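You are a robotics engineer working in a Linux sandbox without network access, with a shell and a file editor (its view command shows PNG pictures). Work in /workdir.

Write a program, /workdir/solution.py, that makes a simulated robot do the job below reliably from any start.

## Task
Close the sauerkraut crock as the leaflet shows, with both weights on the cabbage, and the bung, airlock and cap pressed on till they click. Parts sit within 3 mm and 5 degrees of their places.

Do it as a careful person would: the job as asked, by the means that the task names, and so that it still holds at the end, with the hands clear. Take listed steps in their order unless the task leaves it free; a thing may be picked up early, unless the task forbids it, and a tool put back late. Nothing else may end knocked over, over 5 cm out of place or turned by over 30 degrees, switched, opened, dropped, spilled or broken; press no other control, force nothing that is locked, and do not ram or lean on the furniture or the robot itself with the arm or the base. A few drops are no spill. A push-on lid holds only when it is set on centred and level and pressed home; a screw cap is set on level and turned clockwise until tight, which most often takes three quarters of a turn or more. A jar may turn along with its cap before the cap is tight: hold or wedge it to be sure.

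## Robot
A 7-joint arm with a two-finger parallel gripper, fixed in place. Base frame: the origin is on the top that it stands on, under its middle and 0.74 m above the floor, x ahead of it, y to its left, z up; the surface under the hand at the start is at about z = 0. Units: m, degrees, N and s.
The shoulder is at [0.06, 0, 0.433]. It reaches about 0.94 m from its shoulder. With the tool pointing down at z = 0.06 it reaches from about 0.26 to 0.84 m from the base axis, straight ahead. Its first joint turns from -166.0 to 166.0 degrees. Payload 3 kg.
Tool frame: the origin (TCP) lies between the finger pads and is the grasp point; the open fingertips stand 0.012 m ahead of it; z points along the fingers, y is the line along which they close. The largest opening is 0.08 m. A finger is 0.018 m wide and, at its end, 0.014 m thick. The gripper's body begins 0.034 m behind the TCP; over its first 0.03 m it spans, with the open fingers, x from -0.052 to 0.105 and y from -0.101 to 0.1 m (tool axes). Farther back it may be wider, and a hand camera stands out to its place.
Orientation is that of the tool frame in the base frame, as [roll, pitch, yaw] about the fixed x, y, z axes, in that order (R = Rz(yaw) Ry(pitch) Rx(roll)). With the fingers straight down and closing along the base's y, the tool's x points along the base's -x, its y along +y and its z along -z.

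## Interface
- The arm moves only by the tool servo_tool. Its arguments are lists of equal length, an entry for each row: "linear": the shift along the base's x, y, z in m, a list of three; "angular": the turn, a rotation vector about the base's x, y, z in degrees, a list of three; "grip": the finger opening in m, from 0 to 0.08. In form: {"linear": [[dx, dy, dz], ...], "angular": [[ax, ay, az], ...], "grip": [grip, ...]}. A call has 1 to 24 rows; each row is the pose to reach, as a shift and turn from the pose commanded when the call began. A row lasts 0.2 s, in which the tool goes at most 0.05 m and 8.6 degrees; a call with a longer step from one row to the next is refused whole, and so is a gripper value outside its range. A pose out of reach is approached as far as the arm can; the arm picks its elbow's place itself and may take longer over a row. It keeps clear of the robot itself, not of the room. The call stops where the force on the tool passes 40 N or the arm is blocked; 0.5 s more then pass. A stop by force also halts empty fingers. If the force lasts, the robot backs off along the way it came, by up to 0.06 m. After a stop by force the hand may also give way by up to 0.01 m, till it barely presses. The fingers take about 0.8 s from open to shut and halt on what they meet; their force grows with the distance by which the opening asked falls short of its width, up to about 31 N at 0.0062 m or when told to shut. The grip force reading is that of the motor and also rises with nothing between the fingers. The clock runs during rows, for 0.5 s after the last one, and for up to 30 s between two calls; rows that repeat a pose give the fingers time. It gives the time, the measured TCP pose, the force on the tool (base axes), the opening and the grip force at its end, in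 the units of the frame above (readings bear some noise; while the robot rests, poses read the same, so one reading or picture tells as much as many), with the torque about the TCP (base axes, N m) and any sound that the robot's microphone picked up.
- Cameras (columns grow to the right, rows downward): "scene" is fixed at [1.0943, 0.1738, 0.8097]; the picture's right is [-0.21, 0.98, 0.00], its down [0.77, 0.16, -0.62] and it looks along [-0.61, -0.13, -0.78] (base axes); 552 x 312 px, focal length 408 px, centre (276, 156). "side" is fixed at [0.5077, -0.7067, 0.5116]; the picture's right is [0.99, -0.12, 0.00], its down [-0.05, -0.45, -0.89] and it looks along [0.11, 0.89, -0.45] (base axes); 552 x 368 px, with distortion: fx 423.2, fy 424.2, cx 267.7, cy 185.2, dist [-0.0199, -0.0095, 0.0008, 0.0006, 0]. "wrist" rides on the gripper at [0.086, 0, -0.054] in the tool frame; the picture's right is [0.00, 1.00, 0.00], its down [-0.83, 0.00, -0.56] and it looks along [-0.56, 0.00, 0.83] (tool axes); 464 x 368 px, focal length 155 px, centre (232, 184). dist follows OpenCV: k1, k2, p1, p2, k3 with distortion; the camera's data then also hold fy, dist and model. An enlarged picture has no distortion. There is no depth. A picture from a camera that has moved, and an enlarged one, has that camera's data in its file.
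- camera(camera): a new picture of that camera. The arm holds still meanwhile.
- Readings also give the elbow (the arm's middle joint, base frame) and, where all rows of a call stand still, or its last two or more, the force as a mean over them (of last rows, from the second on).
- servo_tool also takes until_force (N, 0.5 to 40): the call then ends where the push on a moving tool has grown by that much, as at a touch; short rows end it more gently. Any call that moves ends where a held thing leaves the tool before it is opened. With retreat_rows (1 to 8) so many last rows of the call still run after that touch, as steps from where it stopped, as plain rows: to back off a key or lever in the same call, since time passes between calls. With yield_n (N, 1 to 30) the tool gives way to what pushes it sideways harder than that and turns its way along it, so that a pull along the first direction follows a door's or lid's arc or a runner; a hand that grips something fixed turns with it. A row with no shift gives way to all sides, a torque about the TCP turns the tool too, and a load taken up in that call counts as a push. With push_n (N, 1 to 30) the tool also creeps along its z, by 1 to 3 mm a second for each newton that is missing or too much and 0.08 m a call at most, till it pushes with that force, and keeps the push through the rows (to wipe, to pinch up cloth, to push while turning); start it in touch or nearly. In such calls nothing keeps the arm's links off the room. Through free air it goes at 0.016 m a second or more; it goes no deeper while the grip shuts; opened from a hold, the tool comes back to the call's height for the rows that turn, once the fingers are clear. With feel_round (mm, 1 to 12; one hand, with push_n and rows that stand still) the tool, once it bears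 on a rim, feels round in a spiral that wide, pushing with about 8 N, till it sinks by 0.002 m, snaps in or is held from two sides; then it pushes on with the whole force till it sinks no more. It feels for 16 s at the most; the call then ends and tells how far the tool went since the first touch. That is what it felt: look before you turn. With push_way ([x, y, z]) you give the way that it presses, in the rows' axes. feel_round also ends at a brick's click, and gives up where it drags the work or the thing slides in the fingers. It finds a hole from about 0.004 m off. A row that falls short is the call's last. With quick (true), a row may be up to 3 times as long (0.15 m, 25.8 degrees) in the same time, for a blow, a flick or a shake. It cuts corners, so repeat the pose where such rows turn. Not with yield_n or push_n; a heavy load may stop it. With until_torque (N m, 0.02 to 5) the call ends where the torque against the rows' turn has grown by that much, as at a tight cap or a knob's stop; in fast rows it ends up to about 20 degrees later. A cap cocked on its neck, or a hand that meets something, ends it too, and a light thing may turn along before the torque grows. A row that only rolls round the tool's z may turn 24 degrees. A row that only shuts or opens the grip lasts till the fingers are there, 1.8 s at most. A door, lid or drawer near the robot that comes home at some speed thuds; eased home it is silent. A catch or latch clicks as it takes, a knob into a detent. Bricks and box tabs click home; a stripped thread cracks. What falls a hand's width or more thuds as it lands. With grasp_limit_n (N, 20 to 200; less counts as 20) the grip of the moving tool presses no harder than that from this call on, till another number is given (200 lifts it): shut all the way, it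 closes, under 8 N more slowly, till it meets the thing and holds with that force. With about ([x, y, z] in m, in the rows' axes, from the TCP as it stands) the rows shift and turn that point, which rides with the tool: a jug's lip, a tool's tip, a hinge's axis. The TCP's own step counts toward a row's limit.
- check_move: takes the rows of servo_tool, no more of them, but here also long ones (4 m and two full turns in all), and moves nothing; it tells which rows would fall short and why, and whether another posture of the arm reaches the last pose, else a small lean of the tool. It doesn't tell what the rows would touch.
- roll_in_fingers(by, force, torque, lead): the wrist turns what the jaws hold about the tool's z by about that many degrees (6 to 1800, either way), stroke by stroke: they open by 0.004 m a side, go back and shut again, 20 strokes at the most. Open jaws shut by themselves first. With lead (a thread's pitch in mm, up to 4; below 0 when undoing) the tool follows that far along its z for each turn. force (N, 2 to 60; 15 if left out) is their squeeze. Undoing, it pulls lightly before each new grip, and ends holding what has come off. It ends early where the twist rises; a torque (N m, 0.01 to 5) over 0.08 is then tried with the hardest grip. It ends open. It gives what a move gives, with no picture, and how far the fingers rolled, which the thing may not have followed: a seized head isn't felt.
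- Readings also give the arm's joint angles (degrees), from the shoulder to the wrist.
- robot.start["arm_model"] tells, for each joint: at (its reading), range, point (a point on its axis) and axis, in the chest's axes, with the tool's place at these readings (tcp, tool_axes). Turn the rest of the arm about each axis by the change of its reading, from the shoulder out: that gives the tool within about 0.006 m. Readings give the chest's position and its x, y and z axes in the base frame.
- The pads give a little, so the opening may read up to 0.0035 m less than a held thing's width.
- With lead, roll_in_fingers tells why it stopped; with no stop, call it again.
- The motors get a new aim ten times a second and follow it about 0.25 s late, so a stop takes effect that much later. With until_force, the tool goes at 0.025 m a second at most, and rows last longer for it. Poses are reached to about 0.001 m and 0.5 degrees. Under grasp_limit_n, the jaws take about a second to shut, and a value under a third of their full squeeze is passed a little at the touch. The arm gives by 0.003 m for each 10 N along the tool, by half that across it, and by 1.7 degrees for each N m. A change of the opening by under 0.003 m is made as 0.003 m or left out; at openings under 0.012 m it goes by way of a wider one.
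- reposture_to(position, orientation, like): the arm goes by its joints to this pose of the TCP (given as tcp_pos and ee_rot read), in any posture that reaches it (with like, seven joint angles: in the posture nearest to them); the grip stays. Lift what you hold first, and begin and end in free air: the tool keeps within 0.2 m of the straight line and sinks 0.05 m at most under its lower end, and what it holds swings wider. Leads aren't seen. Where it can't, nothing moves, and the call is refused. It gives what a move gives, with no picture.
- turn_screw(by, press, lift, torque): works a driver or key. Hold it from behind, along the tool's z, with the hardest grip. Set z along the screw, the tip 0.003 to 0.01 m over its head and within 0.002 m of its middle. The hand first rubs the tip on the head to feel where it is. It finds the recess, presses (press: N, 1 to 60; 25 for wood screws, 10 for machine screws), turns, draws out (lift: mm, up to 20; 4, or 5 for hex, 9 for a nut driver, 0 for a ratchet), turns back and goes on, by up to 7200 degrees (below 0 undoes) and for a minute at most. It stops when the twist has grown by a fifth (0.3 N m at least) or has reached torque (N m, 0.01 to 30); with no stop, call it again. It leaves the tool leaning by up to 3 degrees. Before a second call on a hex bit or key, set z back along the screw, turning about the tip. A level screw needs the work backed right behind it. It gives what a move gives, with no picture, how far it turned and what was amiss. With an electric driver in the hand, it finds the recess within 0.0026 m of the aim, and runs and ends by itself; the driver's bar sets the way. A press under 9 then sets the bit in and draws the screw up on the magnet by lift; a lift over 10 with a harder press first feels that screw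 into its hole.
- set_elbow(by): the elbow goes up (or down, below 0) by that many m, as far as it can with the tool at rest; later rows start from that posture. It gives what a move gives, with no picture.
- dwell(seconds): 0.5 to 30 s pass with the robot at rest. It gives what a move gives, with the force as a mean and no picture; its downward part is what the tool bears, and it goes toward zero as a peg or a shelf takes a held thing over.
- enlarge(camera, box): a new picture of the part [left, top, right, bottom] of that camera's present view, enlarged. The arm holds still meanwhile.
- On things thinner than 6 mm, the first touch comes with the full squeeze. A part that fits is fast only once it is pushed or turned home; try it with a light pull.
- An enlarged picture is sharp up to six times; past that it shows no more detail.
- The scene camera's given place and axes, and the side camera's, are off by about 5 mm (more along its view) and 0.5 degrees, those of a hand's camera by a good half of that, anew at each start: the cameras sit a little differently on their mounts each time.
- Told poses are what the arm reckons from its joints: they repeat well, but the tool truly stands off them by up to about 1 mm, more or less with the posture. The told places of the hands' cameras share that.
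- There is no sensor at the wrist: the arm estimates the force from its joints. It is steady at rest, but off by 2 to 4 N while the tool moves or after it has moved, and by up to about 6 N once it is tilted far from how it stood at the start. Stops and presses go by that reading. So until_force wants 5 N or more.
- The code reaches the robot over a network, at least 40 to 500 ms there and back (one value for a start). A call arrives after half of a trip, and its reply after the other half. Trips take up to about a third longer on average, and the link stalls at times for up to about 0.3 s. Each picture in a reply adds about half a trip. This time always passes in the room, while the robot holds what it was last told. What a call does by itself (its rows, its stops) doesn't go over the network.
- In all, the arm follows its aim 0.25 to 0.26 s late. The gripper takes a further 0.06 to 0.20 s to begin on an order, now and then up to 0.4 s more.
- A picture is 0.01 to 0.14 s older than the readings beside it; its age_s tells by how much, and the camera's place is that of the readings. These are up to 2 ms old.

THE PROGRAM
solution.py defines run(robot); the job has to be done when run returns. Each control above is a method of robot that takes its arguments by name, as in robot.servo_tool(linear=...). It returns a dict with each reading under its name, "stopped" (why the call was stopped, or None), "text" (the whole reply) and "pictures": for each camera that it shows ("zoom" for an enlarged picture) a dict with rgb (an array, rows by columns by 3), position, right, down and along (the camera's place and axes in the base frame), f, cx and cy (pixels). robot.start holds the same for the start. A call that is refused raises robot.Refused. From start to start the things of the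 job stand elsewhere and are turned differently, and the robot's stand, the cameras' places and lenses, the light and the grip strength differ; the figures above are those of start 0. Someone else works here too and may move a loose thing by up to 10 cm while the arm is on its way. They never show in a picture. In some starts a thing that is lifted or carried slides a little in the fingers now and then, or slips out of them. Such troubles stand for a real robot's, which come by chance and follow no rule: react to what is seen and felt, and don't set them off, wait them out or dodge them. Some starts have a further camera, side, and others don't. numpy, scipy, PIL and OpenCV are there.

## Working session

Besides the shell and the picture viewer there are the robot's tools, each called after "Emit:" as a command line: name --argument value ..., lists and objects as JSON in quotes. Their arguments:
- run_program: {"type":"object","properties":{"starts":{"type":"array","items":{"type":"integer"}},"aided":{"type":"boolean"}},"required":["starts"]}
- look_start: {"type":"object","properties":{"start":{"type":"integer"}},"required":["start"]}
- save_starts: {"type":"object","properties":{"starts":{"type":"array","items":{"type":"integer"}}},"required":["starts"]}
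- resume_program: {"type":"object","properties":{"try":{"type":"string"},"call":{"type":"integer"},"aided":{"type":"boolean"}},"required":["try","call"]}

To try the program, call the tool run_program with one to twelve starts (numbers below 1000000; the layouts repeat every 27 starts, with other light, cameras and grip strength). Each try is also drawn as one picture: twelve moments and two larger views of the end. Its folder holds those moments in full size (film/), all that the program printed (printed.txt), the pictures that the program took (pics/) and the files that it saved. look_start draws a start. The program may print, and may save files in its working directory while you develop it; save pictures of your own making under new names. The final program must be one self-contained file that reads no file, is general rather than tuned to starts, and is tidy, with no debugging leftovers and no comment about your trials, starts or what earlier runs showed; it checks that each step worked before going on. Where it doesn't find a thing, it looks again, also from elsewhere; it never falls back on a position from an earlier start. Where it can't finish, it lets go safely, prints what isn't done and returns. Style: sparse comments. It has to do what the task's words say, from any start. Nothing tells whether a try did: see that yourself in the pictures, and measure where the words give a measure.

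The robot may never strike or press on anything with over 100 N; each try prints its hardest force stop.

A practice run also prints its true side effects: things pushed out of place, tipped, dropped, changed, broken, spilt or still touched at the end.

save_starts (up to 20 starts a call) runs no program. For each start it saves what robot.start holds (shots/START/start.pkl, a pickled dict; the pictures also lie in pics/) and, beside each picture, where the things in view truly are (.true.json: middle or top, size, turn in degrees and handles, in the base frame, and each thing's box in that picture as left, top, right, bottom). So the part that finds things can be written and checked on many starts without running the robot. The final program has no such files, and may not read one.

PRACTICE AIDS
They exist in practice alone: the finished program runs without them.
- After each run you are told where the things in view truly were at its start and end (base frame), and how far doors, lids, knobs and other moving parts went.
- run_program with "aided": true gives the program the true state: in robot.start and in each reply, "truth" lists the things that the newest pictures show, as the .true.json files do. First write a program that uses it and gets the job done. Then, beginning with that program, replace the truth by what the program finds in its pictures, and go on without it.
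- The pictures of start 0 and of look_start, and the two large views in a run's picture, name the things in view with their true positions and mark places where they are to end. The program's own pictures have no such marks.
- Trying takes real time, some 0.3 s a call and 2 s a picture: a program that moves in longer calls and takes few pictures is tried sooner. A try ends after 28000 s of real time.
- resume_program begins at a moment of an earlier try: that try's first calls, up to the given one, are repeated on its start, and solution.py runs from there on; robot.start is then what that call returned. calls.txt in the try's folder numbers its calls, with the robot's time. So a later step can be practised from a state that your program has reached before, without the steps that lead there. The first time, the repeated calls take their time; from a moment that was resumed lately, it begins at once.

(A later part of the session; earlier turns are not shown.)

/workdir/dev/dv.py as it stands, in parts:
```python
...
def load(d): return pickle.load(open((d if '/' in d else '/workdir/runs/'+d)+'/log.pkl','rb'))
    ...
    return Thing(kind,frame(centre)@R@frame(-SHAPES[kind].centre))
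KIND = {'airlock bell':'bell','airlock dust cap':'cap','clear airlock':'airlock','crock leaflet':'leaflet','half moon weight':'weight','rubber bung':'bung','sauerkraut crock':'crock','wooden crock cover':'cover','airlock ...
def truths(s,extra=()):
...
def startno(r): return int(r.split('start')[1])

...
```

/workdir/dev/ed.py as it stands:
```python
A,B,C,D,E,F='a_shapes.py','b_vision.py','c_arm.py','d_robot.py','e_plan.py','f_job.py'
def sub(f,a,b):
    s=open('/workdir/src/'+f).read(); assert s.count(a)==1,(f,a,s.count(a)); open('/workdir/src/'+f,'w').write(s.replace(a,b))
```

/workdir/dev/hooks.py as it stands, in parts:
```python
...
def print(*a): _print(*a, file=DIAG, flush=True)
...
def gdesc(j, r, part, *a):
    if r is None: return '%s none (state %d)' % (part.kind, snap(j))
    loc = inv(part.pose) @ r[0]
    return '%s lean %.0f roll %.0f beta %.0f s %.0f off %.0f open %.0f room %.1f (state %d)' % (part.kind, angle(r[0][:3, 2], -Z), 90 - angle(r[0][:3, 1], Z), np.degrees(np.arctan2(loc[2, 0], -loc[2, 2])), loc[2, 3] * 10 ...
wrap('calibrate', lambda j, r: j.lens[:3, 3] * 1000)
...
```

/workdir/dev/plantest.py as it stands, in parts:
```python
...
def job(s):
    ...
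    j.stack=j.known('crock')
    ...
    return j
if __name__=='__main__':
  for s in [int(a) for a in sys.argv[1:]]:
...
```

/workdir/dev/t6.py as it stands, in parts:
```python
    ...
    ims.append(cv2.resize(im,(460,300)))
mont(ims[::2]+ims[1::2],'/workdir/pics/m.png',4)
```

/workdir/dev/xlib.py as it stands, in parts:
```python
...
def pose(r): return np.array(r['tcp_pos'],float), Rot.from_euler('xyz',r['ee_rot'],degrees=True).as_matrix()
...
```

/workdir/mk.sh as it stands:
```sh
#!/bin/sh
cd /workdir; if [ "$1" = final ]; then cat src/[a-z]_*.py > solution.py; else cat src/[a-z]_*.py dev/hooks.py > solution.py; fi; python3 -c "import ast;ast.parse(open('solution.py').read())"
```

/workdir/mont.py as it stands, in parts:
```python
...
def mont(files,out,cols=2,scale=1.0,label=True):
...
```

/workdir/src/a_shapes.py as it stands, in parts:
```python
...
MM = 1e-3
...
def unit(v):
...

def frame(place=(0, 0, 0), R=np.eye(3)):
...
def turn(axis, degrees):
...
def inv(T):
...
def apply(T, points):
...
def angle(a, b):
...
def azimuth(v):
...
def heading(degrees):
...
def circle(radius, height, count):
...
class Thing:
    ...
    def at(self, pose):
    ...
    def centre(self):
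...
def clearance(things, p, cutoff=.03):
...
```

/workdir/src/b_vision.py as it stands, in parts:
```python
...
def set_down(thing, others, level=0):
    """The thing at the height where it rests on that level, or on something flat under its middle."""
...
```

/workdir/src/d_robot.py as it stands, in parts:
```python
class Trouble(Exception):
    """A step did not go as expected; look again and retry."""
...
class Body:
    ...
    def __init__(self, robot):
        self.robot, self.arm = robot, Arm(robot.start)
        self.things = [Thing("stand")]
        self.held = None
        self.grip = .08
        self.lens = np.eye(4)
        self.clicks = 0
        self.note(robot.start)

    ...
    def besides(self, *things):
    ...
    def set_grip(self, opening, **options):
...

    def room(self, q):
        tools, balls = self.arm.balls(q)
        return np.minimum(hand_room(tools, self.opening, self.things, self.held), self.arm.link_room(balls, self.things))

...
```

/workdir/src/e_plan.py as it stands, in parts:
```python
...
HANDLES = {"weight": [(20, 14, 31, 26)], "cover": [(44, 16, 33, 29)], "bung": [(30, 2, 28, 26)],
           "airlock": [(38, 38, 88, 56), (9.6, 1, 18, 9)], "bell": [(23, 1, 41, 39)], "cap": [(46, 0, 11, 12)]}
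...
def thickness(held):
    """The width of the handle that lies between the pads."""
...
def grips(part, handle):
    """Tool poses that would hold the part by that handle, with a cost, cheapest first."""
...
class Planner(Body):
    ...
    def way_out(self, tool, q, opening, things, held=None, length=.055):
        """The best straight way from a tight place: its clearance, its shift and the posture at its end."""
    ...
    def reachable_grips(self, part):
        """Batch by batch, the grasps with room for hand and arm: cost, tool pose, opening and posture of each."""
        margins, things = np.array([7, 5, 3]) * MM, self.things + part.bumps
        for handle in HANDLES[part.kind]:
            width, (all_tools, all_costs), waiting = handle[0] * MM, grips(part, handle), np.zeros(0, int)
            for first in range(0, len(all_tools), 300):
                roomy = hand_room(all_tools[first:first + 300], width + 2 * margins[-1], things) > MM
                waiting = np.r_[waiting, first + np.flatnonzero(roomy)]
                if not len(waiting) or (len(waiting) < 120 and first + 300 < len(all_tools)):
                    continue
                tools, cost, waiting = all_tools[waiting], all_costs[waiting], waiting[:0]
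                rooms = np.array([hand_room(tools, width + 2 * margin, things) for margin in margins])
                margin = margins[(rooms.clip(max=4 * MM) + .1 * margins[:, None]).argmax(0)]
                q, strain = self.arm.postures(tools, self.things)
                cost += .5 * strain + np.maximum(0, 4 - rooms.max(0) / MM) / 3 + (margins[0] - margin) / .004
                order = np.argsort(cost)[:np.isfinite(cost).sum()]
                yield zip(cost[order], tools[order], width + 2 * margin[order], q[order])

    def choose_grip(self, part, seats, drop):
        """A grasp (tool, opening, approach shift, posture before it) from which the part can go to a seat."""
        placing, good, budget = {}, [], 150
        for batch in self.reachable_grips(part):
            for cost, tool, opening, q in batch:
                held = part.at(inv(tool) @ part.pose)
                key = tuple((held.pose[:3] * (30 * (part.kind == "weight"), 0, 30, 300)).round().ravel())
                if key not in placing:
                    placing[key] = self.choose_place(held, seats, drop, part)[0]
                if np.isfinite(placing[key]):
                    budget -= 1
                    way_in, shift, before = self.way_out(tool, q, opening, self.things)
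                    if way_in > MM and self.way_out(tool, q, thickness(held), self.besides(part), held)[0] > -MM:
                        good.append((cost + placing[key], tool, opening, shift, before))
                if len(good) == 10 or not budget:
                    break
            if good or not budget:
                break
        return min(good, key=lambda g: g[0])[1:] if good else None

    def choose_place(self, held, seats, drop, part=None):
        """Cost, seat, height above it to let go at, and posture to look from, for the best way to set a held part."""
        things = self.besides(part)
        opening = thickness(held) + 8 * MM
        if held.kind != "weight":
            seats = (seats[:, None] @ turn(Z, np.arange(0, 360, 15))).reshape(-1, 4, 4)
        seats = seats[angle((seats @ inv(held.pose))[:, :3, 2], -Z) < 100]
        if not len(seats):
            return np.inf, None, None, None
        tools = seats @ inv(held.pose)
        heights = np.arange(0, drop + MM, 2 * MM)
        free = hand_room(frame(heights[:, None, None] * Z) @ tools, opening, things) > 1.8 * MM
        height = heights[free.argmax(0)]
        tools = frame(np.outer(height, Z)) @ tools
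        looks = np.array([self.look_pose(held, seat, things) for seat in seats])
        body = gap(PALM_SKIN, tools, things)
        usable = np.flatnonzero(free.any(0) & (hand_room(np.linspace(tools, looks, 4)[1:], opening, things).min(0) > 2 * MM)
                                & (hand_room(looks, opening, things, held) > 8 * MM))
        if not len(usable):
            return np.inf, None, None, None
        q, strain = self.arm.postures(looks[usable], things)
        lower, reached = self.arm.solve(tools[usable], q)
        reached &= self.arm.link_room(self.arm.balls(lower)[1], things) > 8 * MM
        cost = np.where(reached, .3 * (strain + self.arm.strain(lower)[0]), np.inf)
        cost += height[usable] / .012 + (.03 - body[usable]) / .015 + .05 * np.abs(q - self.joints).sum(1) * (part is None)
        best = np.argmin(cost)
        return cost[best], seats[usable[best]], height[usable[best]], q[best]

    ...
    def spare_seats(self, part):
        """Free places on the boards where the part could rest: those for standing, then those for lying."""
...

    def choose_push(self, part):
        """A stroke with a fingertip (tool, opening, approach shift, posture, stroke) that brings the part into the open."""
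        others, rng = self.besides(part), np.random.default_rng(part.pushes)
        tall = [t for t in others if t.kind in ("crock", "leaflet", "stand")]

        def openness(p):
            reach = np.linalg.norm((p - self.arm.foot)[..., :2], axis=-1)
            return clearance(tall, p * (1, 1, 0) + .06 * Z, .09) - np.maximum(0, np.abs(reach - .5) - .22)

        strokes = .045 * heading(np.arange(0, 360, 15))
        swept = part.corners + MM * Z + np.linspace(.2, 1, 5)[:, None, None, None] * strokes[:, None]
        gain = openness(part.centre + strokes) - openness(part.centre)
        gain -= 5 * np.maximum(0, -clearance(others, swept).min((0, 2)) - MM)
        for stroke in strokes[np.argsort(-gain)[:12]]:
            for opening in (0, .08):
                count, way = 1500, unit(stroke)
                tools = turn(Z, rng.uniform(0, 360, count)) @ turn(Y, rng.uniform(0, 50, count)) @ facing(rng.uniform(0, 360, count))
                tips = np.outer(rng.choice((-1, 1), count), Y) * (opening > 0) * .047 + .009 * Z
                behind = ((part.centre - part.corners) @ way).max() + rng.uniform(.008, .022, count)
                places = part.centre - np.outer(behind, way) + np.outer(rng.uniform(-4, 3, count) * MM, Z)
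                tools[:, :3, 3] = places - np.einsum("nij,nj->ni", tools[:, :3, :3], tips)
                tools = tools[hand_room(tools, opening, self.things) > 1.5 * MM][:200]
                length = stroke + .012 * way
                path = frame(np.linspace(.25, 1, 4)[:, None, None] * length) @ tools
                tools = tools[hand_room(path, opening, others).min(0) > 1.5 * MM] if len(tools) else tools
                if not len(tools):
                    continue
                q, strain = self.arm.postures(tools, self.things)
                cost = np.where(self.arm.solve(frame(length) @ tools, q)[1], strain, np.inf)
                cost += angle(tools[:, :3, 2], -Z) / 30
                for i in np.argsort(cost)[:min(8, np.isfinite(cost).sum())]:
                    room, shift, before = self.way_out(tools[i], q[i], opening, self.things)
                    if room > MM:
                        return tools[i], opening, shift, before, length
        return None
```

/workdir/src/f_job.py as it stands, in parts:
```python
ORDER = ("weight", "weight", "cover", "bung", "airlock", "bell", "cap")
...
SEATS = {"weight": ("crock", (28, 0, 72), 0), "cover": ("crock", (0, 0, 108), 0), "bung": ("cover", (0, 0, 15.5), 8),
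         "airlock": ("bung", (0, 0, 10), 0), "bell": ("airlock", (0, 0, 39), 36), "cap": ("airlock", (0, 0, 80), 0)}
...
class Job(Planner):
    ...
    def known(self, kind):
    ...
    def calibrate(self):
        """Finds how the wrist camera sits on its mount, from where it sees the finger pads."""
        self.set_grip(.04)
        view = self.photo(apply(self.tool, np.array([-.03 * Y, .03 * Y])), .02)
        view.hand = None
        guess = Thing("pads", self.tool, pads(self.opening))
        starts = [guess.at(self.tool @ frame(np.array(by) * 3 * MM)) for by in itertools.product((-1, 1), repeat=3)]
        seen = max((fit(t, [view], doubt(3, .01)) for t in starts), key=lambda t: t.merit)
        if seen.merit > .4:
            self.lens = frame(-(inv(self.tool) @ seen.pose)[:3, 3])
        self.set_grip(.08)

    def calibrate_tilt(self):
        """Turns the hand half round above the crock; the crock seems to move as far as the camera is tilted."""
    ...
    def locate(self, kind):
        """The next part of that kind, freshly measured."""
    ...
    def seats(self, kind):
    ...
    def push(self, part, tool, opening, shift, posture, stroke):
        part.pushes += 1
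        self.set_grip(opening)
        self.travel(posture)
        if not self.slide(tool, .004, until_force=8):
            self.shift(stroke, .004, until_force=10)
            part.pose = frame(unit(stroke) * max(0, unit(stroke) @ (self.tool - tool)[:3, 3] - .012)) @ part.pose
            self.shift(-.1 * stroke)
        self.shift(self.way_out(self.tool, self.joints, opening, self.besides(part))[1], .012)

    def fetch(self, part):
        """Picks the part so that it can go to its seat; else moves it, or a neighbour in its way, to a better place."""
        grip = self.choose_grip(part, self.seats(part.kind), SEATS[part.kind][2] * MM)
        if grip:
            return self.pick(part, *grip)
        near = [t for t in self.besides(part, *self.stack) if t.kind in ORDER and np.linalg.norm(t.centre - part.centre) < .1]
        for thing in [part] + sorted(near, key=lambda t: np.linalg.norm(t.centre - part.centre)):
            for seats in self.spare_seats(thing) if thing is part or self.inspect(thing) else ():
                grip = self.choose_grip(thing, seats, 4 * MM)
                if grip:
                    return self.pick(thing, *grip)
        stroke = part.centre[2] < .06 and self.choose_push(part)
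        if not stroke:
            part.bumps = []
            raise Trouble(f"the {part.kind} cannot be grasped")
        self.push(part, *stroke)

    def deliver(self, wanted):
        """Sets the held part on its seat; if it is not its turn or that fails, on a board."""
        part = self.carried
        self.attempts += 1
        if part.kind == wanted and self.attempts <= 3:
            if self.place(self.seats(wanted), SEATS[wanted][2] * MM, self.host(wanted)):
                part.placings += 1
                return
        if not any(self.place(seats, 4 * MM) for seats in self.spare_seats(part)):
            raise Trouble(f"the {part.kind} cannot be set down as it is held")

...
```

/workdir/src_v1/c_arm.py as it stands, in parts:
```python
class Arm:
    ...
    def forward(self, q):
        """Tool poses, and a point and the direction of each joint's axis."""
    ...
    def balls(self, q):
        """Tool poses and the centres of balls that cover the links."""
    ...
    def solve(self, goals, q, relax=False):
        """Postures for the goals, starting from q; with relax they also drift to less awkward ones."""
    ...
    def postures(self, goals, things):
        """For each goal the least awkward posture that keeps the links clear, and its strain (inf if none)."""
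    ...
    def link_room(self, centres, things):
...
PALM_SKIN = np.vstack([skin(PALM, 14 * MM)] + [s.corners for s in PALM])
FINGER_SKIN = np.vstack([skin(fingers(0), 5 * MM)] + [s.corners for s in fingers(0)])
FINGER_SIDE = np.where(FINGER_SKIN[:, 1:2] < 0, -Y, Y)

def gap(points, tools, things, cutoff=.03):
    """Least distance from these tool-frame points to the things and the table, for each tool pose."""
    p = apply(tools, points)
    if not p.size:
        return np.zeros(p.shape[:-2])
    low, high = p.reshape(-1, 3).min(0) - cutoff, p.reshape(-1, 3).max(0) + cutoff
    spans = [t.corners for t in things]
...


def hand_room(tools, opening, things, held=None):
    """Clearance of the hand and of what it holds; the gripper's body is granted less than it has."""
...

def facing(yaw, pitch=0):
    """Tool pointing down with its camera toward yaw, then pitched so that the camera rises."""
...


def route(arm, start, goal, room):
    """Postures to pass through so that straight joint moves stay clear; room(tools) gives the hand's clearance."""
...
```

```bash
cd /workdir/dev && export OMP_NUM_THREADS=1 && python3 - <<'E'
from dv import *
for r in sorted(glob.glob('/workdir/runs/01[0-3]*')):
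    s=startno(r)
    if not os.path.exists(f'world_{s}.pkl'):
        S=pickle.load(open(r+'/states.pkl','rb'))
        if S: pickle.dump([(k,p) for k,p,*_ in S[0]['things']],open(f'world_{s}.pkl','wb'))
for f in sorted(glob.glob('world_*.pkl'),key=lambda f:int(f[6:-4])):
    W=[Thing(k,p) for k,p in pickle.load(open(f,'rb'))]; D={t.kind:t for t in W}
    B=inv(D['small board'].pose); sg=np.sign((B@D['socket'].pose)[0,3]); B=turn(Z,0 if sg>0 else 180)@B
    print(f[6:-4],'r %.2f'%np.linalg.norm(D['small board'].centre),' '.join('%s%s'%(k[:4],(apply(B,D[k].centre)[0,:2]*1000).round().astype(int)) for k in('crock','leaflet','stand','bung','airlock','bell','cap')))
E
cat > simplan.py <<'E'
from plantest import *
WORLDS=sorted(int(f.split('_')[-1][:-4]) for f in glob.glob('/workdir/dev/world_*.pkl'))
class Kin(Job):
    def go(s,q):
        if route(s.arm,s.joints,q,s.room) is None: s.log.append('NOWAY')
        s.joints=q; s.tool=s.arm.forward(q[None])[0][0]
    def home(s):
        s.opening=.08; s.joints=np.radians([azimuth(s.stack[0].centre),-5,0,120,0,60,-45]); s.tool=s.arm.forward(s.joints[None])[0][0]
    def inspect(s,t): return True
    def pick(s,part,tool,opening,shift,posture):
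        s.opening=opening; s.go(posture); s.things=s.besides(part); s.carried,s.held,s.attempts=part,part.at(inv(tool)@part.pose),0
        s.opening=thickness(s.held); q=s.arm.solve(tool[None],posture[None])[0][0]
        s.joints=s.way_out(tool,q,s.opening,s.things,s.held)[2]; s.log.append('pick %s %.0f'%(part.kind,angle(tool[:3,2],-Z)))
    def push(s,part,tool,opening,shift,posture,stroke):
        part.pushes+=1; s.opening=opening; s.go(posture); part.pose=frame(stroke-.012*unit(stroke))@part.pose; s.log.append('push '+part.kind)
    def place(s,seats,drop,host=None):
        cost,seat,_,q=s.choose_place(s.held,seats,drop)
        if not np.isfinite(cost): return False
        s.go(q); s.carried.pose=seat; s.things.append(s.carried); s.log.append('seat' if host else 'stage'); s.carried=s.held=None; return True
def world(seed):
    rng=np.random.default_rng(seed); s=WORLDS[seed%len(WORLDS)]; j=job(s); j.__class__=Kin; j.log=[]
    for t in [t for t in j.things if t.kind in ORDER][::-1]:
        big=t.kind in('weight','cover'); home=j.known('large board' if big else 'small board')[0]; others=j.besides(t)
        for _ in range(300):
            lie=rng.random()<{'bung':.25,'bell':.45,'airlock':1}.get(t.kind,0)
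            st=turn(Z,rng.uniform(0,360))@turn(Y,90*lie); u=t.at(st)
            spot=apply(home.pose,rng.uniform(-1,1,3)*((.11,.18,0) if big else (.14,.15,0)))[0]
            u=set_down(t.at(frame(spot*(1,1,0)-u.centre*(1,1,0))@st),[o for o in others if 'board' in o.kind])
            if clearance(others,np.linspace(u.centre,u.corners,5)+.0005*Z).min()>0 and clearance([u],np.vstack([o.corners for o in others if 'board' not in o.kind])).min()>0 and abs(u.centre[:2]-j.things[0].centre[:2]).max()>.2: t.pose=u.pose; break
    return j,s
def play(j):
    bad=0
    for _ in range(30):
        if len(j.stack)>7: return True
        k=ORDER[len(j.stack)-1]
        try:
            if j.held: j.deliver(k); continue
            j.home(); part=max([t for t in j.known(k) if t not in j.stack],key=lambda t:t.centre[2])
            if j.log and j.log[-1]=='seat' and part.centre[2]>.07: j.stack.append(part); j.log[-1]='|'; continue
            j.stuck=part; j.fetch(part)
        except Trouble as e:
            j.log.append('T:'+str(e)[4:]); bad+=1
            if bad>=2: return False
    return False
if __name__=='__main__':
    for seed in (range(*map(int,sys.argv[1].split(':'))) if ':' in sys.argv[1] else map(int,sys.argv[1:])):
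        t0=time.time(); j,s=world(seed); ok=play(j)
        hard=[x.strip() for x in ' '.join(j.log).split('|') if any(w in x for w in('stage','push','T:','NOWAY'))]
        print(seed,'w%d'%s,'ok' if ok else 'FAIL','%.0fs'%(time.time()-t0),' | '.join(hard),flush=True)
        if not ok: pickle.dump(([(t.kind,t.pose) for t in j.things],[j.things.index(t) for t in j.stack],j.things.index(j.stuck) if j.stuck in j.things else -1,s),open(f'/workdir/dev/stuck_{seed}.pkl','wb'))
E
(timeout 560 python3 simplan.py 0:60:2 > sp0.txt 2>&1 & timeout 560 python3 simplan.py 1:60:2 > sp1.txt 2>&1; wait); cat sp0.txt sp1.txt | sort -n | cut -c1-200
```

```text
0 r 0.73 croc[-211   78] leaf[-235  307] stan[-681  321] bung[-32 -22] airl[ 1 21] bell[-18 -99] cap[ 35 -40]
1 r 0.74 croc[-197   23] leaf[-196  306] stan[-631  364] bung[-41  -9] airl[31 73] bell[-35  58] cap[ 54 -82]
2 r 0.74 croc[-193   28] leaf[-192  288] stan[-625  384] bung[-55 -39] airl[109  70] bell[-65  14] cap[22 -5]
3 r 0.68 croc[210  -9] leaf[ 195 -301] stan[ 605 -352] bung[35 40] airl[ 93 -75] bell[-37 -39] cap[-42  16]
4 r 0.36 croc[-206    2] leaf[-226  308] stan[ 161 -337] bung[-35 -41] airl[ 70 107] bell[-10   8] cap[ 71 -75]
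5 r 0.74 croc[-183   83] leaf[-194  309] stan[-624  382] bung[-27 -17] airl[61 61] bell[-45  59] cap[-55 -84]
6 r 0.35 croc[-185   93] leaf[-262  312] stan[ 164 -329] bung[-34 -42] airl[-19 115] bell[-16  14] cap[ 59 -36]
7 r 0.72 croc[-209   54] leaf[-108  282] stan[-629  333] bung[42  8] airl[ 37 163] bell[-103  -25] cap[-62  85]
8 r 0.74 croc[-200  -17] leaf[-181  309] stan[-624  383] bung[-55 -21] airl[ 4 57] bell[-35  40] cap[ 65 -35]
9 r 0.35 croc[-209   73] leaf[-247  305] stan[ 166 -328] bung[-68 -66] airl[ 11 129] bell[-103   45] cap[ 64 -30]
10 r 0.74 croc[-190    8] leaf[-148  308] stan[-623  382] bung[-1 22] airl[147  43] bell[-57  14] cap[ 68 -41]
11 r 0.74 croc[-202    7] leaf[-149  308] stan[-623  384] bung[ -45 -110] airl[53 71] bell[  37 -102] cap[-39 -14]
12 r 0.73 croc[-199   -8] leaf[-169  307] stan[-631  417] bung[-45 -67] airl[193  80] bell[-24   3] cap[ 56 -76]
13 r 0.73 croc[-197   79] leaf[-195  293] stan[-628  344] bung[-34  11] airl[14 68] bell[102  -4] cap[ 49 -77]
15 r 0.71 croc[-192    2] leaf[-147  300] stan[-610  347] bung[ -68 -107] airl[22 -4] bell[-94  -6] cap[ 34 -68]
17 r 0.70 croc[-197   68] leaf[-132  308] stan[-654  294] bung[-19 108] airl[68 38] bell[-35  40] cap[ 24 -75]
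19 r 0.74 croc[-232   36] leaf[-163  291] stan[-623  390] bung[-66  -1] airl[ -39 -117] bell[-20  63] cap[ 78 -54]
27 r 0.73 croc[-219   74] leaf[-237  309] stan[-680  322] bung[-32 -22] airl[ 1 21] bell[ -18 -100] cap[ 35 -40]
0 w0 ok 41s pick weight 0 NOWAY | pick airlock 25 stage pick airlock 20
1 w1 ok 42s push cover pick cover 0
2 w2 FAIL 79s pick cap 0 stage T:bell cannot be grasped T:bell cannot be grasped
3 w3 ok 10s 
4 w4 ok 31s push airlock pick airlock 21
5 w5 FAIL 97s T:bung cannot be grasped T:bung cannot be grasped
6 w6 ok 254s pick bell 15 stage pick bung 20 | push airlock push airlock push airlock push airlock push airlock pick airlock 10
7 w7 ok 10s 
8 w8 ok 13s 
9 w9 ok 15s 
11 w11 ok 14s 
13 w13 ok 106s pick cover 0 NOWAY | pick airlock 40 stage pick airlock 20 | push cap push cap push cap push cap pick cap 0
15 w17 ok 12s 
17 w27 ok 27s pick bell 35 stage pick bell 5
19 w1 FAIL 51s T:cap cannot be grasped T:cap cannot be grasped
21 w3 ok 16s 
```

```bash
cd /workdir/dev && export OMP_NUM_THREADS=1 && cat > why.py <<'E'
from simplan import *
def topview(j,part):
    im=np.full((400,400,3),255,np.uint8); c=part.centre
    for t in j.things:
        P=cv2.convexHull(np.round(((t.corners-c)[:,:2]*(1,-1))*800+200).astype(np.int32)); cv2.polylines(im,[P],True,(255,0,0) if t is part else (0,0,0),1,cv2.LINE_AA)
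        cv2.putText(im,t.kind[:5],tuple(P[0,0]),0,.35,(0,100,0))
    cv2.circle(im,tuple(np.round((part.top-c)[:2]*(1,-1)*800+200).astype(int)),3,(255,0,0),-1)
    cv2.line(im,(200,200),tuple(np.round((j.arm.foot-c)[:2]*(1,-1)*800+200).astype(int)),(0,0,255))
    return im
def stuck(a):
    if ':' in a:
        r,n,k=a.split(':'); S=pickle.load(open(f'/workdir/runs/{r}/states.pkl','rb'))[int(n)]; j=job(startno(r)%27); j.things=[Thing(k,p) for k,p,_ in S['things']]; j.stack=[j.things[i] for i in S['stack']]
        part=[t for t in j.known(k) if t not in j.stack][0]
    else:
        W,st,i,s=pickle.load(open(f'stuck_{a}.pkl','rb')); j=job(s); j.things=[Thing(*w) for w in W]; j.stack=[j.things[i] for i in st]; part=j.things[i]
    j.__class__=Kin; j.log=[]; j.home(); return j,part
if __name__=='__main__':
  ims=[]
  for a in sys.argv[1:]:
    j,part=stuck(a); k=part.kind; h=HANDLES[k][0]
    tools,cost=grips(part,h); w=h[0]*MM
    room=np.concatenate([hand_room(tools[i:i+300],w+.006,j.things) for i in range(0,len(tools),300)])
    ok=np.flatnonzero(room>MM); print(a,k,'r %.3f'%np.linalg.norm(part.centre-j.arm.foot),'grips',len(tools),'room',len(ok),'best %.1f'%(room.max()*1000),'>0:',(room>0).sum(),end=' ')
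    if len(ok):
        ok=ok[::len(ok)//300+1]
        q,st=j.arm.postures(tools[ok],j.things); q2,st2=j.arm.postures(tools[ok],[]); print('ik',np.isfinite(st).sum(),'ik free',np.isfinite(st2).sum(),'lean with room %.0f..%.0f'%(angle(tools[ok,:3,2],-Z).min(),angle(tools[ok,:3,2],-Z).max()),end=' ')
        for i in np.argsort(st)[:min(3,np.isfinite(st).sum())]:
            t=tools[ok[i]]; held=part.at(inv(t)@part.pose); loc=inv(held.pose)
            print('\n   lean %.0f beta %.0f'%(angle(t[:3,2],-Z),np.degrees(np.arctan2(loc[2,0],-loc[2,2]))),'in %.1f out %.1f'%(1000*j.way_out(t,q[i],w+.006,j.things)[0],1000*j.way_out(t,q[i],w,j.besides(part),held)[0]),'place',j.choose_place(held,j.seats(k),SEATS[k][2]*MM,part)[0],[j.choose_place(held,se,4*MM,part)[0] for se in j.spare_seats(part)],end='')
    print(); im=topview(j,part); cv2.putText(im,a,(3,14),0,.5,(0,0,0)); ims.append(im)
  mont(ims,'/workdir/pics/m.png',3)
E
python3 why.py 2 5 19 013_start15:15:bell 013_start3:4:airlock 013_start7:5:bell
```

```text
2 bell r 0.850 grips 2841 room 2820 best 3.4 >0: 2839 ik 0 ik free 0 lean with room 0..50 
5 bung r 0.869 grips 7248 room 6679 best 3.2 >0: 6821 ik 0 ik free 0 lean with room 0..55 
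19 cap r 0.845 grips 1152 room 984 best 3.0 >0: 1047 ik 0 ik free 5 lean with room 0..50 
013_start15:15:bell bell r 0.601 grips 4369 room 3 best 2.7 >0: 14 ik 0 ik free 0 lean with room 45..45 
013_start3:4:airlock airlock r 0.498 grips 9763 room 0 best -4.2 >0: 0 
013_start7:5:bell bell r 0.612 grips 3498 room 610 best 3.4 >0: 691 ik 142 ik free 199 lean with room 2..44 
   lean 30 beta 120 in 4.4 out 6.8 place inf [inf, np.float64(0.0005869520759896481)]
   lean 30 beta 120 in 4.4 out 6.8 place inf [inf, np.float64(0.0006179684112340044)]
   lean 27 beta 115 in 4.6 out 6.8 place inf [inf, np.float64(2.1380380264618223e-08)]
```

View /workdir/pics/m.png

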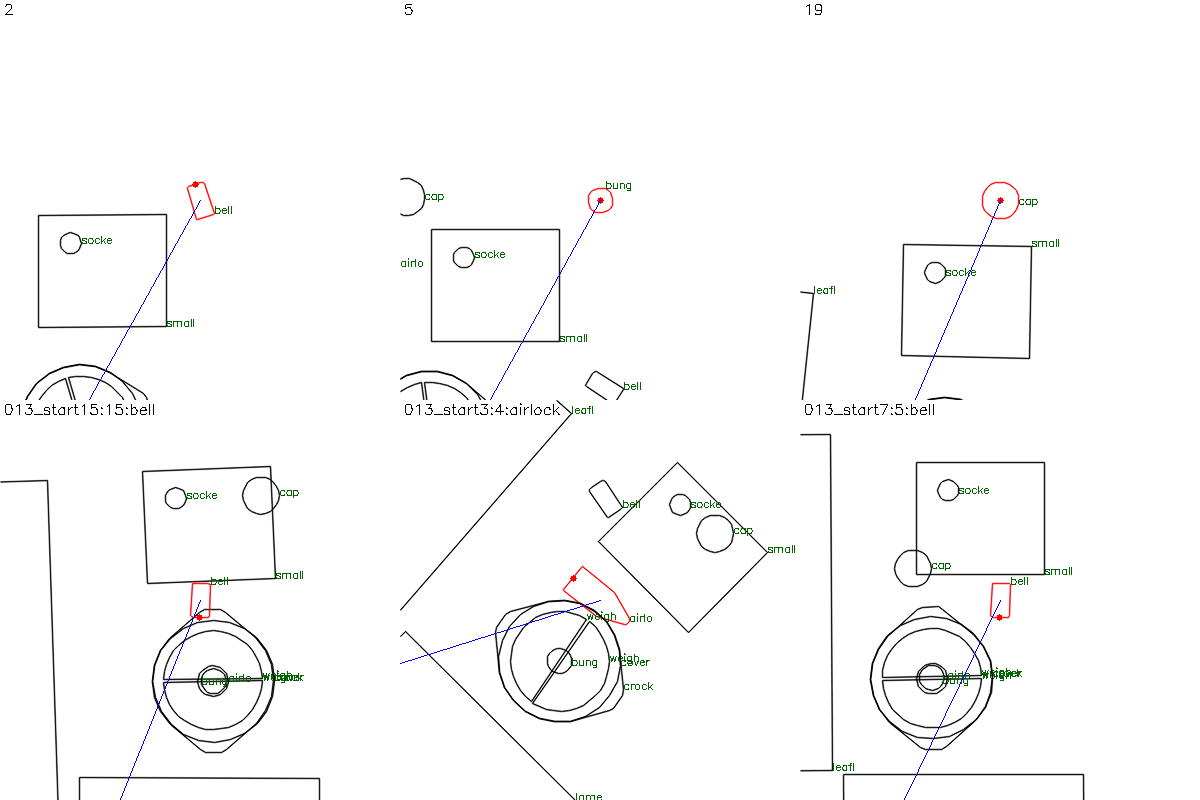

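```bash
cd /workdir/dev && export OMP_NUM_THREADS=1 && cat > whypush.py <<'E'
from why import *
self,part=stuck(sys.argv[1])
others, rng = self.besides(part), np.random.default_rng(0)
tall = [t for t in others if t.kind in ("crock", "leaflet", "stand")]
def openness(p):
    reach = np.linalg.norm((p - self.arm.foot)[..., :2], axis=-1)
    return clearance(tall, p * (1, 1, 0) + .06 * Z, .09) - np.maximum(0, np.abs(reach - .5) - .22)
strokes = .045 * heading(np.arange(0, 360, 15))
swept = part.corners + MM * Z + np.linspace(.2, 1, 5)[:, None, None, None] * strokes[:, None]
gain = openness(part.centre + strokes) - openness(part.centre)
gain -= 5 * np.maximum(0, -clearance(others, swept).min((0, 2)) - MM)
for g,stroke in zip(np.sort(-gain),strokes[np.argsort(-gain)[:7]]):
    for opening in (0,.04, .08):
        count, way = 3000, unit(stroke); t0=time.time()
        tools = turn(Z, rng.uniform(0, 360, count)) @ turn(Y, rng.uniform(0, 55, count)) @ facing(rng.uniform(0, 360, count))
        tips = np.outer(rng.choice((-1, 1), count), Y) * (opening > 0) * (opening/2+.007) + .009 * Z
        behind = ((part.centre - part.corners) @ way).max() + rng.uniform(.008, .022, count)
        places = part.centre - np.outer(behind, way) + np.outer(rng.uniform(-4, 3, count) * MM, Z)
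        tools[:, :3, 3] = places - np.einsum("nij,nj->ni", tools[:, :3, :3], tips)
        tools = tools[hand_room(tools, opening, self.things) > 1.5 * MM][:200]; n1=len(tools)
        length = stroke + .012 * way
        path = frame(np.linspace(.25, 1, 4)[:, None, None] * length) @ tools
        tools = tools[hand_room(path, opening, others).min(0) > 1.5 * MM] if len(tools) else tools
        n3=0
        if len(tools): q, strain = self.arm.postures(tools, self.things); n3=np.isfinite(strain).sum()
        print('az %.0f gain %.0f open %.0f start %d path %d ik %d  %.1fs'%(azimuth(stroke),-g*1000,opening*1000,n1,len(tools),n3,time.time()-t0))
E
python3 whypush.py 013_start15:15:bell
```

```text
az 105 gain 11 open 0 start 0 path 0 ik 0  2.9s
az 105 gain 11 open 40 start 0 path 0 ik 0  3.0s
az 105 gain 11 open 80 start 0 path 0 ik 0  2.6s
az 90 gain 10 open 0 start 0 path 0 ik 0  2.8s
az 90 gain 10 open 40 start 0 path 0 ik 0  2.6s
az 90 gain 10 open 80 start 0 path 0 ik 0  2.7s
az 120 gain 9 open 0 start 0 path 0 ik 0  2.8s
az 120 gain 9 open 40 start 0 path 0 ik 0  2.7s
az 120 gain 9 open 80 start 0 path 0 ik 0  2.7s
az 75 gain 9 open 0 start 0 path 0 ik 0  2.9s
az 75 gain 9 open 40 start 0 path 0 ik 0  2.6s
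az 75 gain 9 open 80 start 0 path 0 ik 0  2.6s
az 180 gain 6 open 0 start 1 path 0 ik 0  2.4s
az 180 gain 6 open 40 start 0 path 0 ik 0  2.9s
az 180 gain 6 open 80 start 7 path 0 ik 0  2.4s
az 135 gain 6 open 0 start 0 path 0 ik 0  2.7s
az 135 gain 6 open 40 start 0 path 0 ik 0  2.6s
az 135 gain 6 open 80 start 0 path 0 ik 0  2.7s
az 60 gain 5 open 0 start 0 path 0 ik 0  2.9s
az 60 gain 5 open 40 start 0 path 0 ik 0  2.7s
az 60 gain 5 open 80 start 0 path 0 ik 0  2.7s
```

```bash
cd /workdir/dev && export OMP_NUM_THREADS=1 && grep -A3 "state 11" ../runs/013_start15/diag.txt | cut -c1-150; cat > t6.py <<'E'
from why import *
j,part=stuck(sys.argv[1]); print(np.degrees(j.arm.low),np.degrees(j.arm.high))
h=HANDLES[part.kind][0]; tools,cost=grips(part,h); w=h[0]*MM
P=np.concatenate([gap(PALM_SKIN,tools[i:i+300],j.things) for i in range(0,len(tools),300)])
for m in (3,2):
  Fi=np.concatenate([gap(FINGER_SKIN+FINGER_SIDE*(w/2+m*MM),tools[i:i+300],j.things) for i in range(0,len(tools),300)])
  nb=[t for t in j.things if 'board' not in t.kind and t.kind not in('socket','cap')]
  Fn=np.concatenate([gap(FINGER_SKIN+FINGER_SIDE*(w/2+m*MM),tools[i:i+300],nb) for i in range(0,len(tools),300)])
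  for pm,fm,FF in ((4,1,Fi),(2,1,Fi),(2,0,Fi),(1,0,Fi),(4,1,Fn),(2,1,Fn)):
    ok=np.flatnonzero((P>pm*MM)&(FF>fm*MM))
    if len(ok):
        q,st=j.arm.postures(tools[ok],j.things); g=np.isfinite(st)
        rng=np.random.default_rng(0); many=np.repeat(tools[ok][:40],40,0); qq,re=j.arm.solve(many,rng.uniform(j.arm.low*.7,j.arm.high*.7,(len(many),7))+0,relax=True)
        re&=j.arm.link_room(j.arm.balls(qq)[1],j.things)>8*MM
        print(m,pm,fm,FF is Fn,len(ok),'ik',g.sum(),'first40: %d vs many seeds %d'%(g[:40].sum(),re.reshape(-1,40).any(1).sum()),'lean',np.unique(angle(tools[ok,:3,2],-Z).round(-1)),'ik lean',np.unique(angle(tools[ok[g],:3,2],-Z).round(-1)))
E
python3 t6.py 013_start15:15:bell
```

```text
  #311 p76 choose_grip: bell none (state 11) [3s]
     #317 servo_tool z=26.7 F=[ 1.8  0.9 -2.2] stopped in row 9: the force on the tool changed by as much as was asked; the commanded pose now lies on
  #319 p76 push: [-57.   0.   0.] [0s]
  #327 p78 inspect: True bell c[283.1 557.3  13.1] az-92 tilt90.0 m0.69 err[1.1 0.3 2.1] tilt90 [3s]
[-164.  -99. -164.    6. -164.  -33. -209.] [164.  99. 164. 174. 164. 179. 119.]
3 4 1 False 3 ik 0 first40: 0 vs many seeds 0 lean [50.] ik lean []
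3 2 1 False 12 ik 6 first40: 6 vs many seeds 6 lean [30. 50.] ik lean [30. 50.]
3 2 0 False 17 ik 8 first40: 8 vs many seeds 8 lean [30. 50.] ik lean [30. 50.]
3 1 0 False 38 ik 26 first40: 26 vs many seeds 26 lean [20. 30. 50.] ik lean [20. 30. 50.]
3 4 1 True 8 ik 3 first40: 3 vs many seeds 3 lean [30. 50.] ik lean [30.]
3 2 1 True 28 ik 17 first40: 17 vs many seeds 17 lean [30. 50.] ik lean [30. 50.]
2 4 1 False 3 ik 0 first40: 0 vs many seeds 0 lean [50.] ik lean []
2 2 1 False 12 ik 6 first40: 6 vs many seeds 6 lean [30. 50.] ik lean [30. 50.]
2 2 0 False 17 ik 8 first40: 8 vs many seeds 8 lean [30. 50.] ik lean [30. 50.]
2 1 0 False 38 ik 26 first40: 26 vs many seeds 26 lean [20. 30. 50.] ik lean [20. 30. 50.]
2 4 1 True 8 ik 3 first40: 3 vs many seeds 3 lean [30. 50.] ik lean [30.]
2 2 1 True 28 ik 17 first40: 17 vs many seeds 17 lean [30. 50.] ik lean [30. 50.]
```

```bash
cd /workdir/dev && export OMP_NUM_THREADS=1 && python3 - <<'E'
from ed import *
import re
s=open('/workdir/src/'+C).read(); i=s.index('def gap('); j=s.index('def facing(')
sub(C,s[i:j],'''def least_distance(p, things, cutoff):
    if not p.size:
        return np.zeros(len(p))
    low, high = p.min((0, 1)) - cutoff, p.max((0, 1)) + cutoff
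    spans = [t.corners for t in things]
    near = [t for t, c in zip(things, spans) if (c.min(0) < high).all() and (c.max(0) > low).all()]
    return np.minimum(clearance(near, p, cutoff), p[..., 2]).min(-1)


def gap(points, tools, things, cutoff=.03):
    """Least distance from these tool-frame points to the things and the table, for each tool pose."""
    flat = tools.reshape(-1, 4, 4)
    least = least_distance(apply(flat, points[::9]), things, cutoff)
    free = least > -2 * MM
    least[free] = least_distance(apply(flat[free], points), things, cutoff)
    return least.reshape(tools.shape[:-2])


''')
sub(D,'''    def room(self, q):''','''    def hand_room(self, tools, opening, things, held=None):
        """Clearance of the hand and of what it holds; the gripper's body is granted less than it has."""
        room = np.minimum(gap(PALM_SKIN, tools, things, .033) - self.caution,
                          gap(FINGER_SKIN + FINGER_SIDE * opening / 2, tools, things))
        return room if held is None else np.minimum(room, gap(held.corners, tools, things))

    def room(self, q):''')
sub(D,"        self.grip = .08\n","        self.grip = .08\n        self.caution = 3 * MM\n")
for f in (D,E,F):
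    s=open('/workdir/src/'+f).read(); s=re.sub(r'(?<![\w.])(?<!def )hand_room\(','self.hand_room(',s); open('/workdir/src/'+f,'w').write(s)
sub(E,"self.things + part.bumps","self.things + part.bumps[1:]")
sub(E,"yield zip(cost[order], tools[order], width + 2 * margin[order], q[order])","yield list(zip(cost[order], tools[order], width + 2 * margin[order], q[order]))")
s=open('/workdir/src/'+E).read(); i=s.index('    def choose_grip('); j=s.index('    def choose_place(')
sub(E,s[i:j],'''    def choose_grip(self, part, goals):
        """A grasp (tool, opening, approach shift, posture before it) for the first goal (seats, drop) that has one."""
        for (seats, drop), batches in zip(goals, itertools.tee(self.reachable_grips(part), len(goals))):
            placing, good, budget = {}, [], 150
            for batch in batches:
                for cost, tool, opening, q in batch:
                    held = part.at(inv(tool) @ part.pose)
                    key = tuple((held.pose[:3] * (30 * (part.kind == "weight"), 0, 30, 300)).round().ravel())
                    if key not in placing:
                        placing[key] = self.choose_place(held, seats, drop, part)[0]
                    if np.isfinite(placing[key]):
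                        budget -= 1
                        way_in, shift, before = self.way_out(tool, q, opening, self.things)
                        if way_in > MM and self.way_out(tool, q, thickness(held), self.besides(part), held)[0] > -MM:
                            good.append((cost + placing[key], tool, opening, shift, before))
                    if len(good) == 10 or not budget:
                        break
                if good:
                    return min(good, key=lambda g: g[0])[1:]
                if not budget:
                    break
        return None

''')
s=open('/workdir/src/'+E).read(); i=s.index('    def choose_push(')
sub(E,s[i:],'''    def choose_push(self, part):
        """A stroke with a fingertip (tool, opening, approach shift, posture, stroke) that brings the part into the open."""
        others, rng = self.besides(part), np.random.default_rng(part.pushes)
        tall = [t for t in others if t.kind in ("crock", "leaflet", "stand")]
        lengths, count, strokes = np.arange(9) * .01, 2500, []
        for way in heading(np.arange(0, 360, 15)):
            line = np.outer(lengths, way)
            reach = np.linalg.norm((part.centre + line - self.arm.foot)[:, :2], axis=1)
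            gain = clearance(tall, part.corners * (1, 1, 0) + .08 * Z + line[:, None], .075).mean(1)
            gain -= np.maximum(0, np.abs(reach - .5) - .2) + .08 * lengths
            slides = np.minimum.accumulate(clearance(others, part.corners + MM * Z + line[:, None]).min(1)) > -2 * MM
            gain = np.where(slides, gain - gain[0], -1)
            for opening in (0, .08) if gain.max() > 0 else ():
                tools = turn(Z, rng.uniform(0, 360, count)) @ turn(Y, rng.uniform(0, 55, count))
                tools = tools @ facing(rng.uniform(0, 360, count))
                tips = np.outer(rng.choice((-1, 1), count), Y) * (opening > 0) * .047 + .009 * Z
                behind = ((part.centre - part.corners) @ way).max() + rng.uniform(.008, .018, count)
                places = part.centre - np.outer(behind, way) + np.outer(rng.uniform(-4, 3, count) * MM, Z)
                tools[:, :3, 3] = places - np.einsum("nij,nj->ni", tools[:, :3, :3], tips)
                tools = tools[self.hand_room(tools, opening, self.things) > 1.5 * MM][:80]
                free = self.hand_room(frame(line[1:, None] + .005 * way) @ tools, opening, others) > 1.5 * MM
                for tool, steps in zip(tools, np.minimum.accumulate(free).sum(0)):
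                    moved = gain[:steps + 1].argmax()
                    worth = gain[moved] - angle(tool[:3, 2], -Z) * .1 * MM
                    if moved > 1:
                        strokes.append((worth, tool, opening, line[moved] + .005 * way))
        for _, tool, opening, stroke in sorted(strokes, key=lambda s: -s[0])[:200]:
            (q,), (strain,) = self.arm.postures(tool[None], self.things)
            if np.isfinite(strain) and self.arm.solve((frame(stroke) @ tool)[None], q[None])[1][0]:
                room, shift, before = self.way_out(tool, q, opening, self.things)
                if room > MM:
                    return tool, opening, shift, before, stroke
        return None
''')
s=open('/workdir/src/'+F).read(); i=s.index('    def fetch('); j=s.index('    def deliver(')
sub(F,s[i:j],'''    def fetch(self, part):
        """Picks the part so that it can go to its seat; else moves it, or a neighbour in its way, to a better place."""
        goals = [(self.seats(part.kind), SEATS[part.kind][2] * MM)] + [(s, 4 * MM) for s in self.spare_seats(part)]
        near = [t for t in self.besides(part, *self.stack)
                if t.kind in ORDER and clearance([t], part.corners, .06).min() < .05]
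        for self.caution in np.array([3, 1, -1]) * MM:
            grip = self.choose_grip(part, goals)
            if grip:
                return self.pick(part, *grip)
            if self.caution > 2 * MM:
                continue
            while near:
                thing = near.pop()
                grip = self.inspect(thing) and self.choose_grip(thing, [(s, 4 * MM) for s in self.spare_seats(thing)])
                if grip:
                    return self.pick(thing, *grip)
            stroke = part.centre[2] < .06 and self.choose_push(part)
            if stroke:
                return self.push(part, *stroke)
        part.bumps, part.pushes = [], part.pushes + 1
        raise Trouble(f"the {part.kind} cannot be grasped")

''')
sub(F,"        self.set_grip(.08)\n        part = self.locate(wanted)","        self.set_grip(.08)\n        self.caution = 3 * MM\n        part = self.locate(wanted)")
sub(F,"self.tool - tool)[:3, 3] - .012))","self.tool - tool)[:3, 3] - 5 * MM))")
s=open('simplan.py').read().replace("stroke-.012*unit(stroke)","stroke-.005*unit(stroke)").replace("j.home(); part","j.home(); j.caution=3*MM; part").replace("abs(u.centre[:2]-j.things[0].centre[:2]).max()>.2","abs(u.centre[:2]-j.things[0].centre[:2]).max()>.2 and np.linalg.norm((u.centre-j.arm.foot)[:2])<.81").replace("'pick %s %.0f'%(part.kind,angle(tool[:3,2],-Z))","'pick %s %.0f%s'%(part.kind,angle(tool[:3,2],-Z),'' if s.caution>.002 else '!%.0f'%(s.caution*1000))").replace("'push '+part.kind","'push %s %.0f'%(part.kind,1000*np.linalg.norm(stroke))")
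open('simplan.py','w').write(s)
s=open('hooks.py').read().replace("1000 * hand_room(r[0]","1000 * j.hand_room(r[0]").replace("return '%s lean %.0f roll","return ('BOLD ' if j.caution < .002 else '') + '%s lean %.0f roll"); open('hooks.py','w').write(s)
E
cat > t7.py <<'E'
from why import *
for a in sys.argv[1:]:
    j,part=stuck(a); t0=time.time(); print(a,play(j),' '.join(j.log),'%.0fs'%(time.time()-t0),flush=True)
E
(python3 t7.py 013_start15:15:bell 013_start3:4:airlock 013_start7:5:bell & timeout 500 python3 simplan.py 6 13 0 1 4; wait)
```

```text
013_start15:15:bell True pick bell 45!1 NOWAY stage pick bell 5 | pick cap 36 | 13s
6 w6 ok 52s pick bell 20!1 stage pick bung 20 | pick cap 0!1 stage push airlock 85 pick airlock 20
013_start3:4:airlock True push airlock 85 pick airlock 40 stage pick airlock 15 | pick bell 4 | pick cap 1 | 47s
13 w13 ok 22s pick cover 0 NOWAY | pick airlock 40 stage pick airlock 20
0 w0 ok 15s pick weight 0 NOWAY
1 w1 ok 75s push cover 65 pick cover 0
013_start7:5:bell False pick bell 28 stage pick bell 5 | push cap 25 T:cap cannot be grasped T:cap cannot be grasped 108s
4 w4 ok 28s push airlock 85 pick airlock 20
```

```bash
cd /workdir/dev && export OMP_NUM_THREADS=1 && cat > t8.py <<'E'
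from why import *
def go(s,q):
    if route(s.arm,s.joints,q,s.room) is None:
        ends=np.array([s.joints,q]); T=s.arm.forward(ends)[0]
        print('NOWAY',np.degrees(ends).round(),T[:,:3,3]*1000,'room',s.room(ends)*1000)
        for k,(qq,tool) in enumerate(zip(ends,T)):
            out = unit((tool[:3, 3] - s.arm.foot) * (1, 1, 0))
            shifts = [up * Z + by * out for up in (.05, .12, .22, .34) for by in (0, -up / 2, up / 2)]
            raised, reached = s.arm.solve(frame(shifts) @ tool, np.tile(qq, (len(shifts), 1)))
            for sh,r,ok in list(zip(shifts,raised,reached))[::2]:
                if ok:
                    Q=np.linspace(qq,r,6); tl,b=s.arm.balls(Q); print('  ',k,sh*1000,'hand',(s.hand_room(tl,s.opening,s.things,s.held)*1000).round(),'link',(s.arm.link_room(b,s.things)*1000).round())
        raise SystemExit
    s.joints=q; s.tool=s.arm.forward(q[None])[0][0]
Kin.go=go
a=sys.argv[1]
j=stuck(a)[0] if ':' in a else world(int(a))[0]
play(j)
E
python3 t8.py 0 & python3 t8.py 013_start15:15:bell > o1.txt; wait; cat o1.txt; python3 t8.py 13 | head -12
```

```text
NOWAY [[ 30.  25.  -8. 164. -21. -10.  53.]
 [ 26.  18.  -2. 141.   2.  21.  63.]] [[338.94 143.06  85.  ]
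 [500.96 186.5  173.77]] room [16.02 29.18]
   0 [ 0.  0. 50.] hand [16. 15.  8.  9. 11. 18.] link [30. 30. 30. 30. 30. 30.]
   0 [22.25 11.4  50.  ] hand [16. 12.  3.  1.  1. -1.] link [30. 30. 30. 30. 30. 30.]
   0 [  0.   0. 220.] hand [16.  2. 30. 30. 30. 30.] link [30. 30. 30. 30. 30. 30.]
   0 [ 97.9   50.16 220.  ] hand [16. -2.  9. 30. 30. 30.] link [30. 30. 30. 30. 30. 30.]
   1 [ 0.  0. 50.] hand [29. 30. 30. 30. 30. 30.] link [30. 30. 30. 30. 30. 30.]
   1 [23.03  9.73 50.  ] hand [29. 30. 30. 30. 30. 30.] link [30. 30. 30. 30. 30. 30.]
   1 [-55.27 -23.36 120.  ] hand [29. 30. 30. 30. 30. 30.] link [30. 30. 30. 30. 30. 30.]
   1 [  0.   0. 220.] hand [29. 30. 30. 30. 30. 30.] link [30. 30. 30. 30. 30. 30.]
   1 [101.32  42.82 220.  ] hand [29. 30. 30. 30. 30. 30.] link [30. 30. 30. 30. 30. 30.]
   1 [-156.59  -66.17  340.  ] hand [29. 30. 30. 30. 30. 30.] link [30. 30. 30. 30. 30. 30.]
NOWAY [[ 75.  74.  -2.  52. -12.  97.  -9.]
 [ 25.  43.   4. 120.  25.  58.  20.]] [[283.08 571.32  75.1 ]
 [385.53 247.94  54.8 ]] room [ 3.88 28.  ]
   0 [ 0.  0. 50.] hand [ 4. -3. -3. -4.  4.  4.] link [30. 30. 30. 30. 30. 30.]
   0 [ 9.09 23.29 50.  ] hand [ 4. -1.  2.  5. 14. 23.] link [30. 30. 30. 30. 30. 30.]
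   0 [-21.82 -55.89 120.  ] hand [ 4. -3. -3.  8. 28. 18.] link [30. 30. 30. 30. 30. 30.]
   0 [  0.   0. 220.] hand [ 4.  8. 27. 30. 30. 30.] link [30. 30. 30. 30. 30. 30.]
   0 [ -61.82 -158.36  340.  ] hand [ 4. 17. 30. 30. 30. 30.] link [30. 30. 30. 30. 30. 30.]
   1 [ 0.  0. 50.] hand [28. 30. 30. 30. 30. 30.] link [30. 30. 30. 30. 30. 30.]
   1 [19.89 15.15 50.  ] hand [28. 30. 30. 30. 30. 30.] link [30. 30. 30. 30. 30. 30.]
   1 [-47.72 -36.36 120.  ] hand [28. 30. 30. 30. 30. 30.] link [30. 30. 30. 30. 30. 30.]
   1 [  0.   0. 220.] hand [28. 30. 30. 30. 30. 30.] link [30. 30. 30. 30. 30. 30.]
   1 [ 87.5   66.67 220.  ] hand [28. 30. 30. 30. 30. 30.] link [30. 30. 30. 30. 30. 30.]
   1 [-135.22 -103.03  340.  ] hand [28. 30. 30. 30. 30. 30.] link [30. 30. 30. 30. 30. 30.]
NOWAY [[ 83.  26. -15. 157. 108.   7.  98.]
 [ 71.  19.  -3. 139.   3.  22.  96.]] [[243.77 197.86  89.69]
 [246.92 451.84 175.08]] room [22.61 29.02]
   1 [ 0.  0. 50.] hand [29. 30. 30. 30. 30. 30.] link [30. 30. 30. 30. 30. 30.]
   1 [ 9.56 23.1  50.  ] hand [29. 30. 30. 30. 30. 30.] link [30. 30. 30. 30. 30. 30.]
   1 [-22.94 -55.44 120.  ] hand [29. 30. 30. 30. 30. 30.] link [30. 30. 30. 30. 30. 30.]
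   1 [  0.   0. 220.] hand [29. 30. 30. 30. 30. 30.] link [30. 30. 30. 30. 30. 30.]
   1 [ 42.05 101.65 220.  ] hand [29. 30. 30. 30. 30. 30.] link [30. 30. 30. 30. 30. 30.]
   1 [ -64.99 -157.09  340.  ] hand [29. 30. 30. 30. 30. 30.] link [30. 30. 30. 30. 30. 30.]
```

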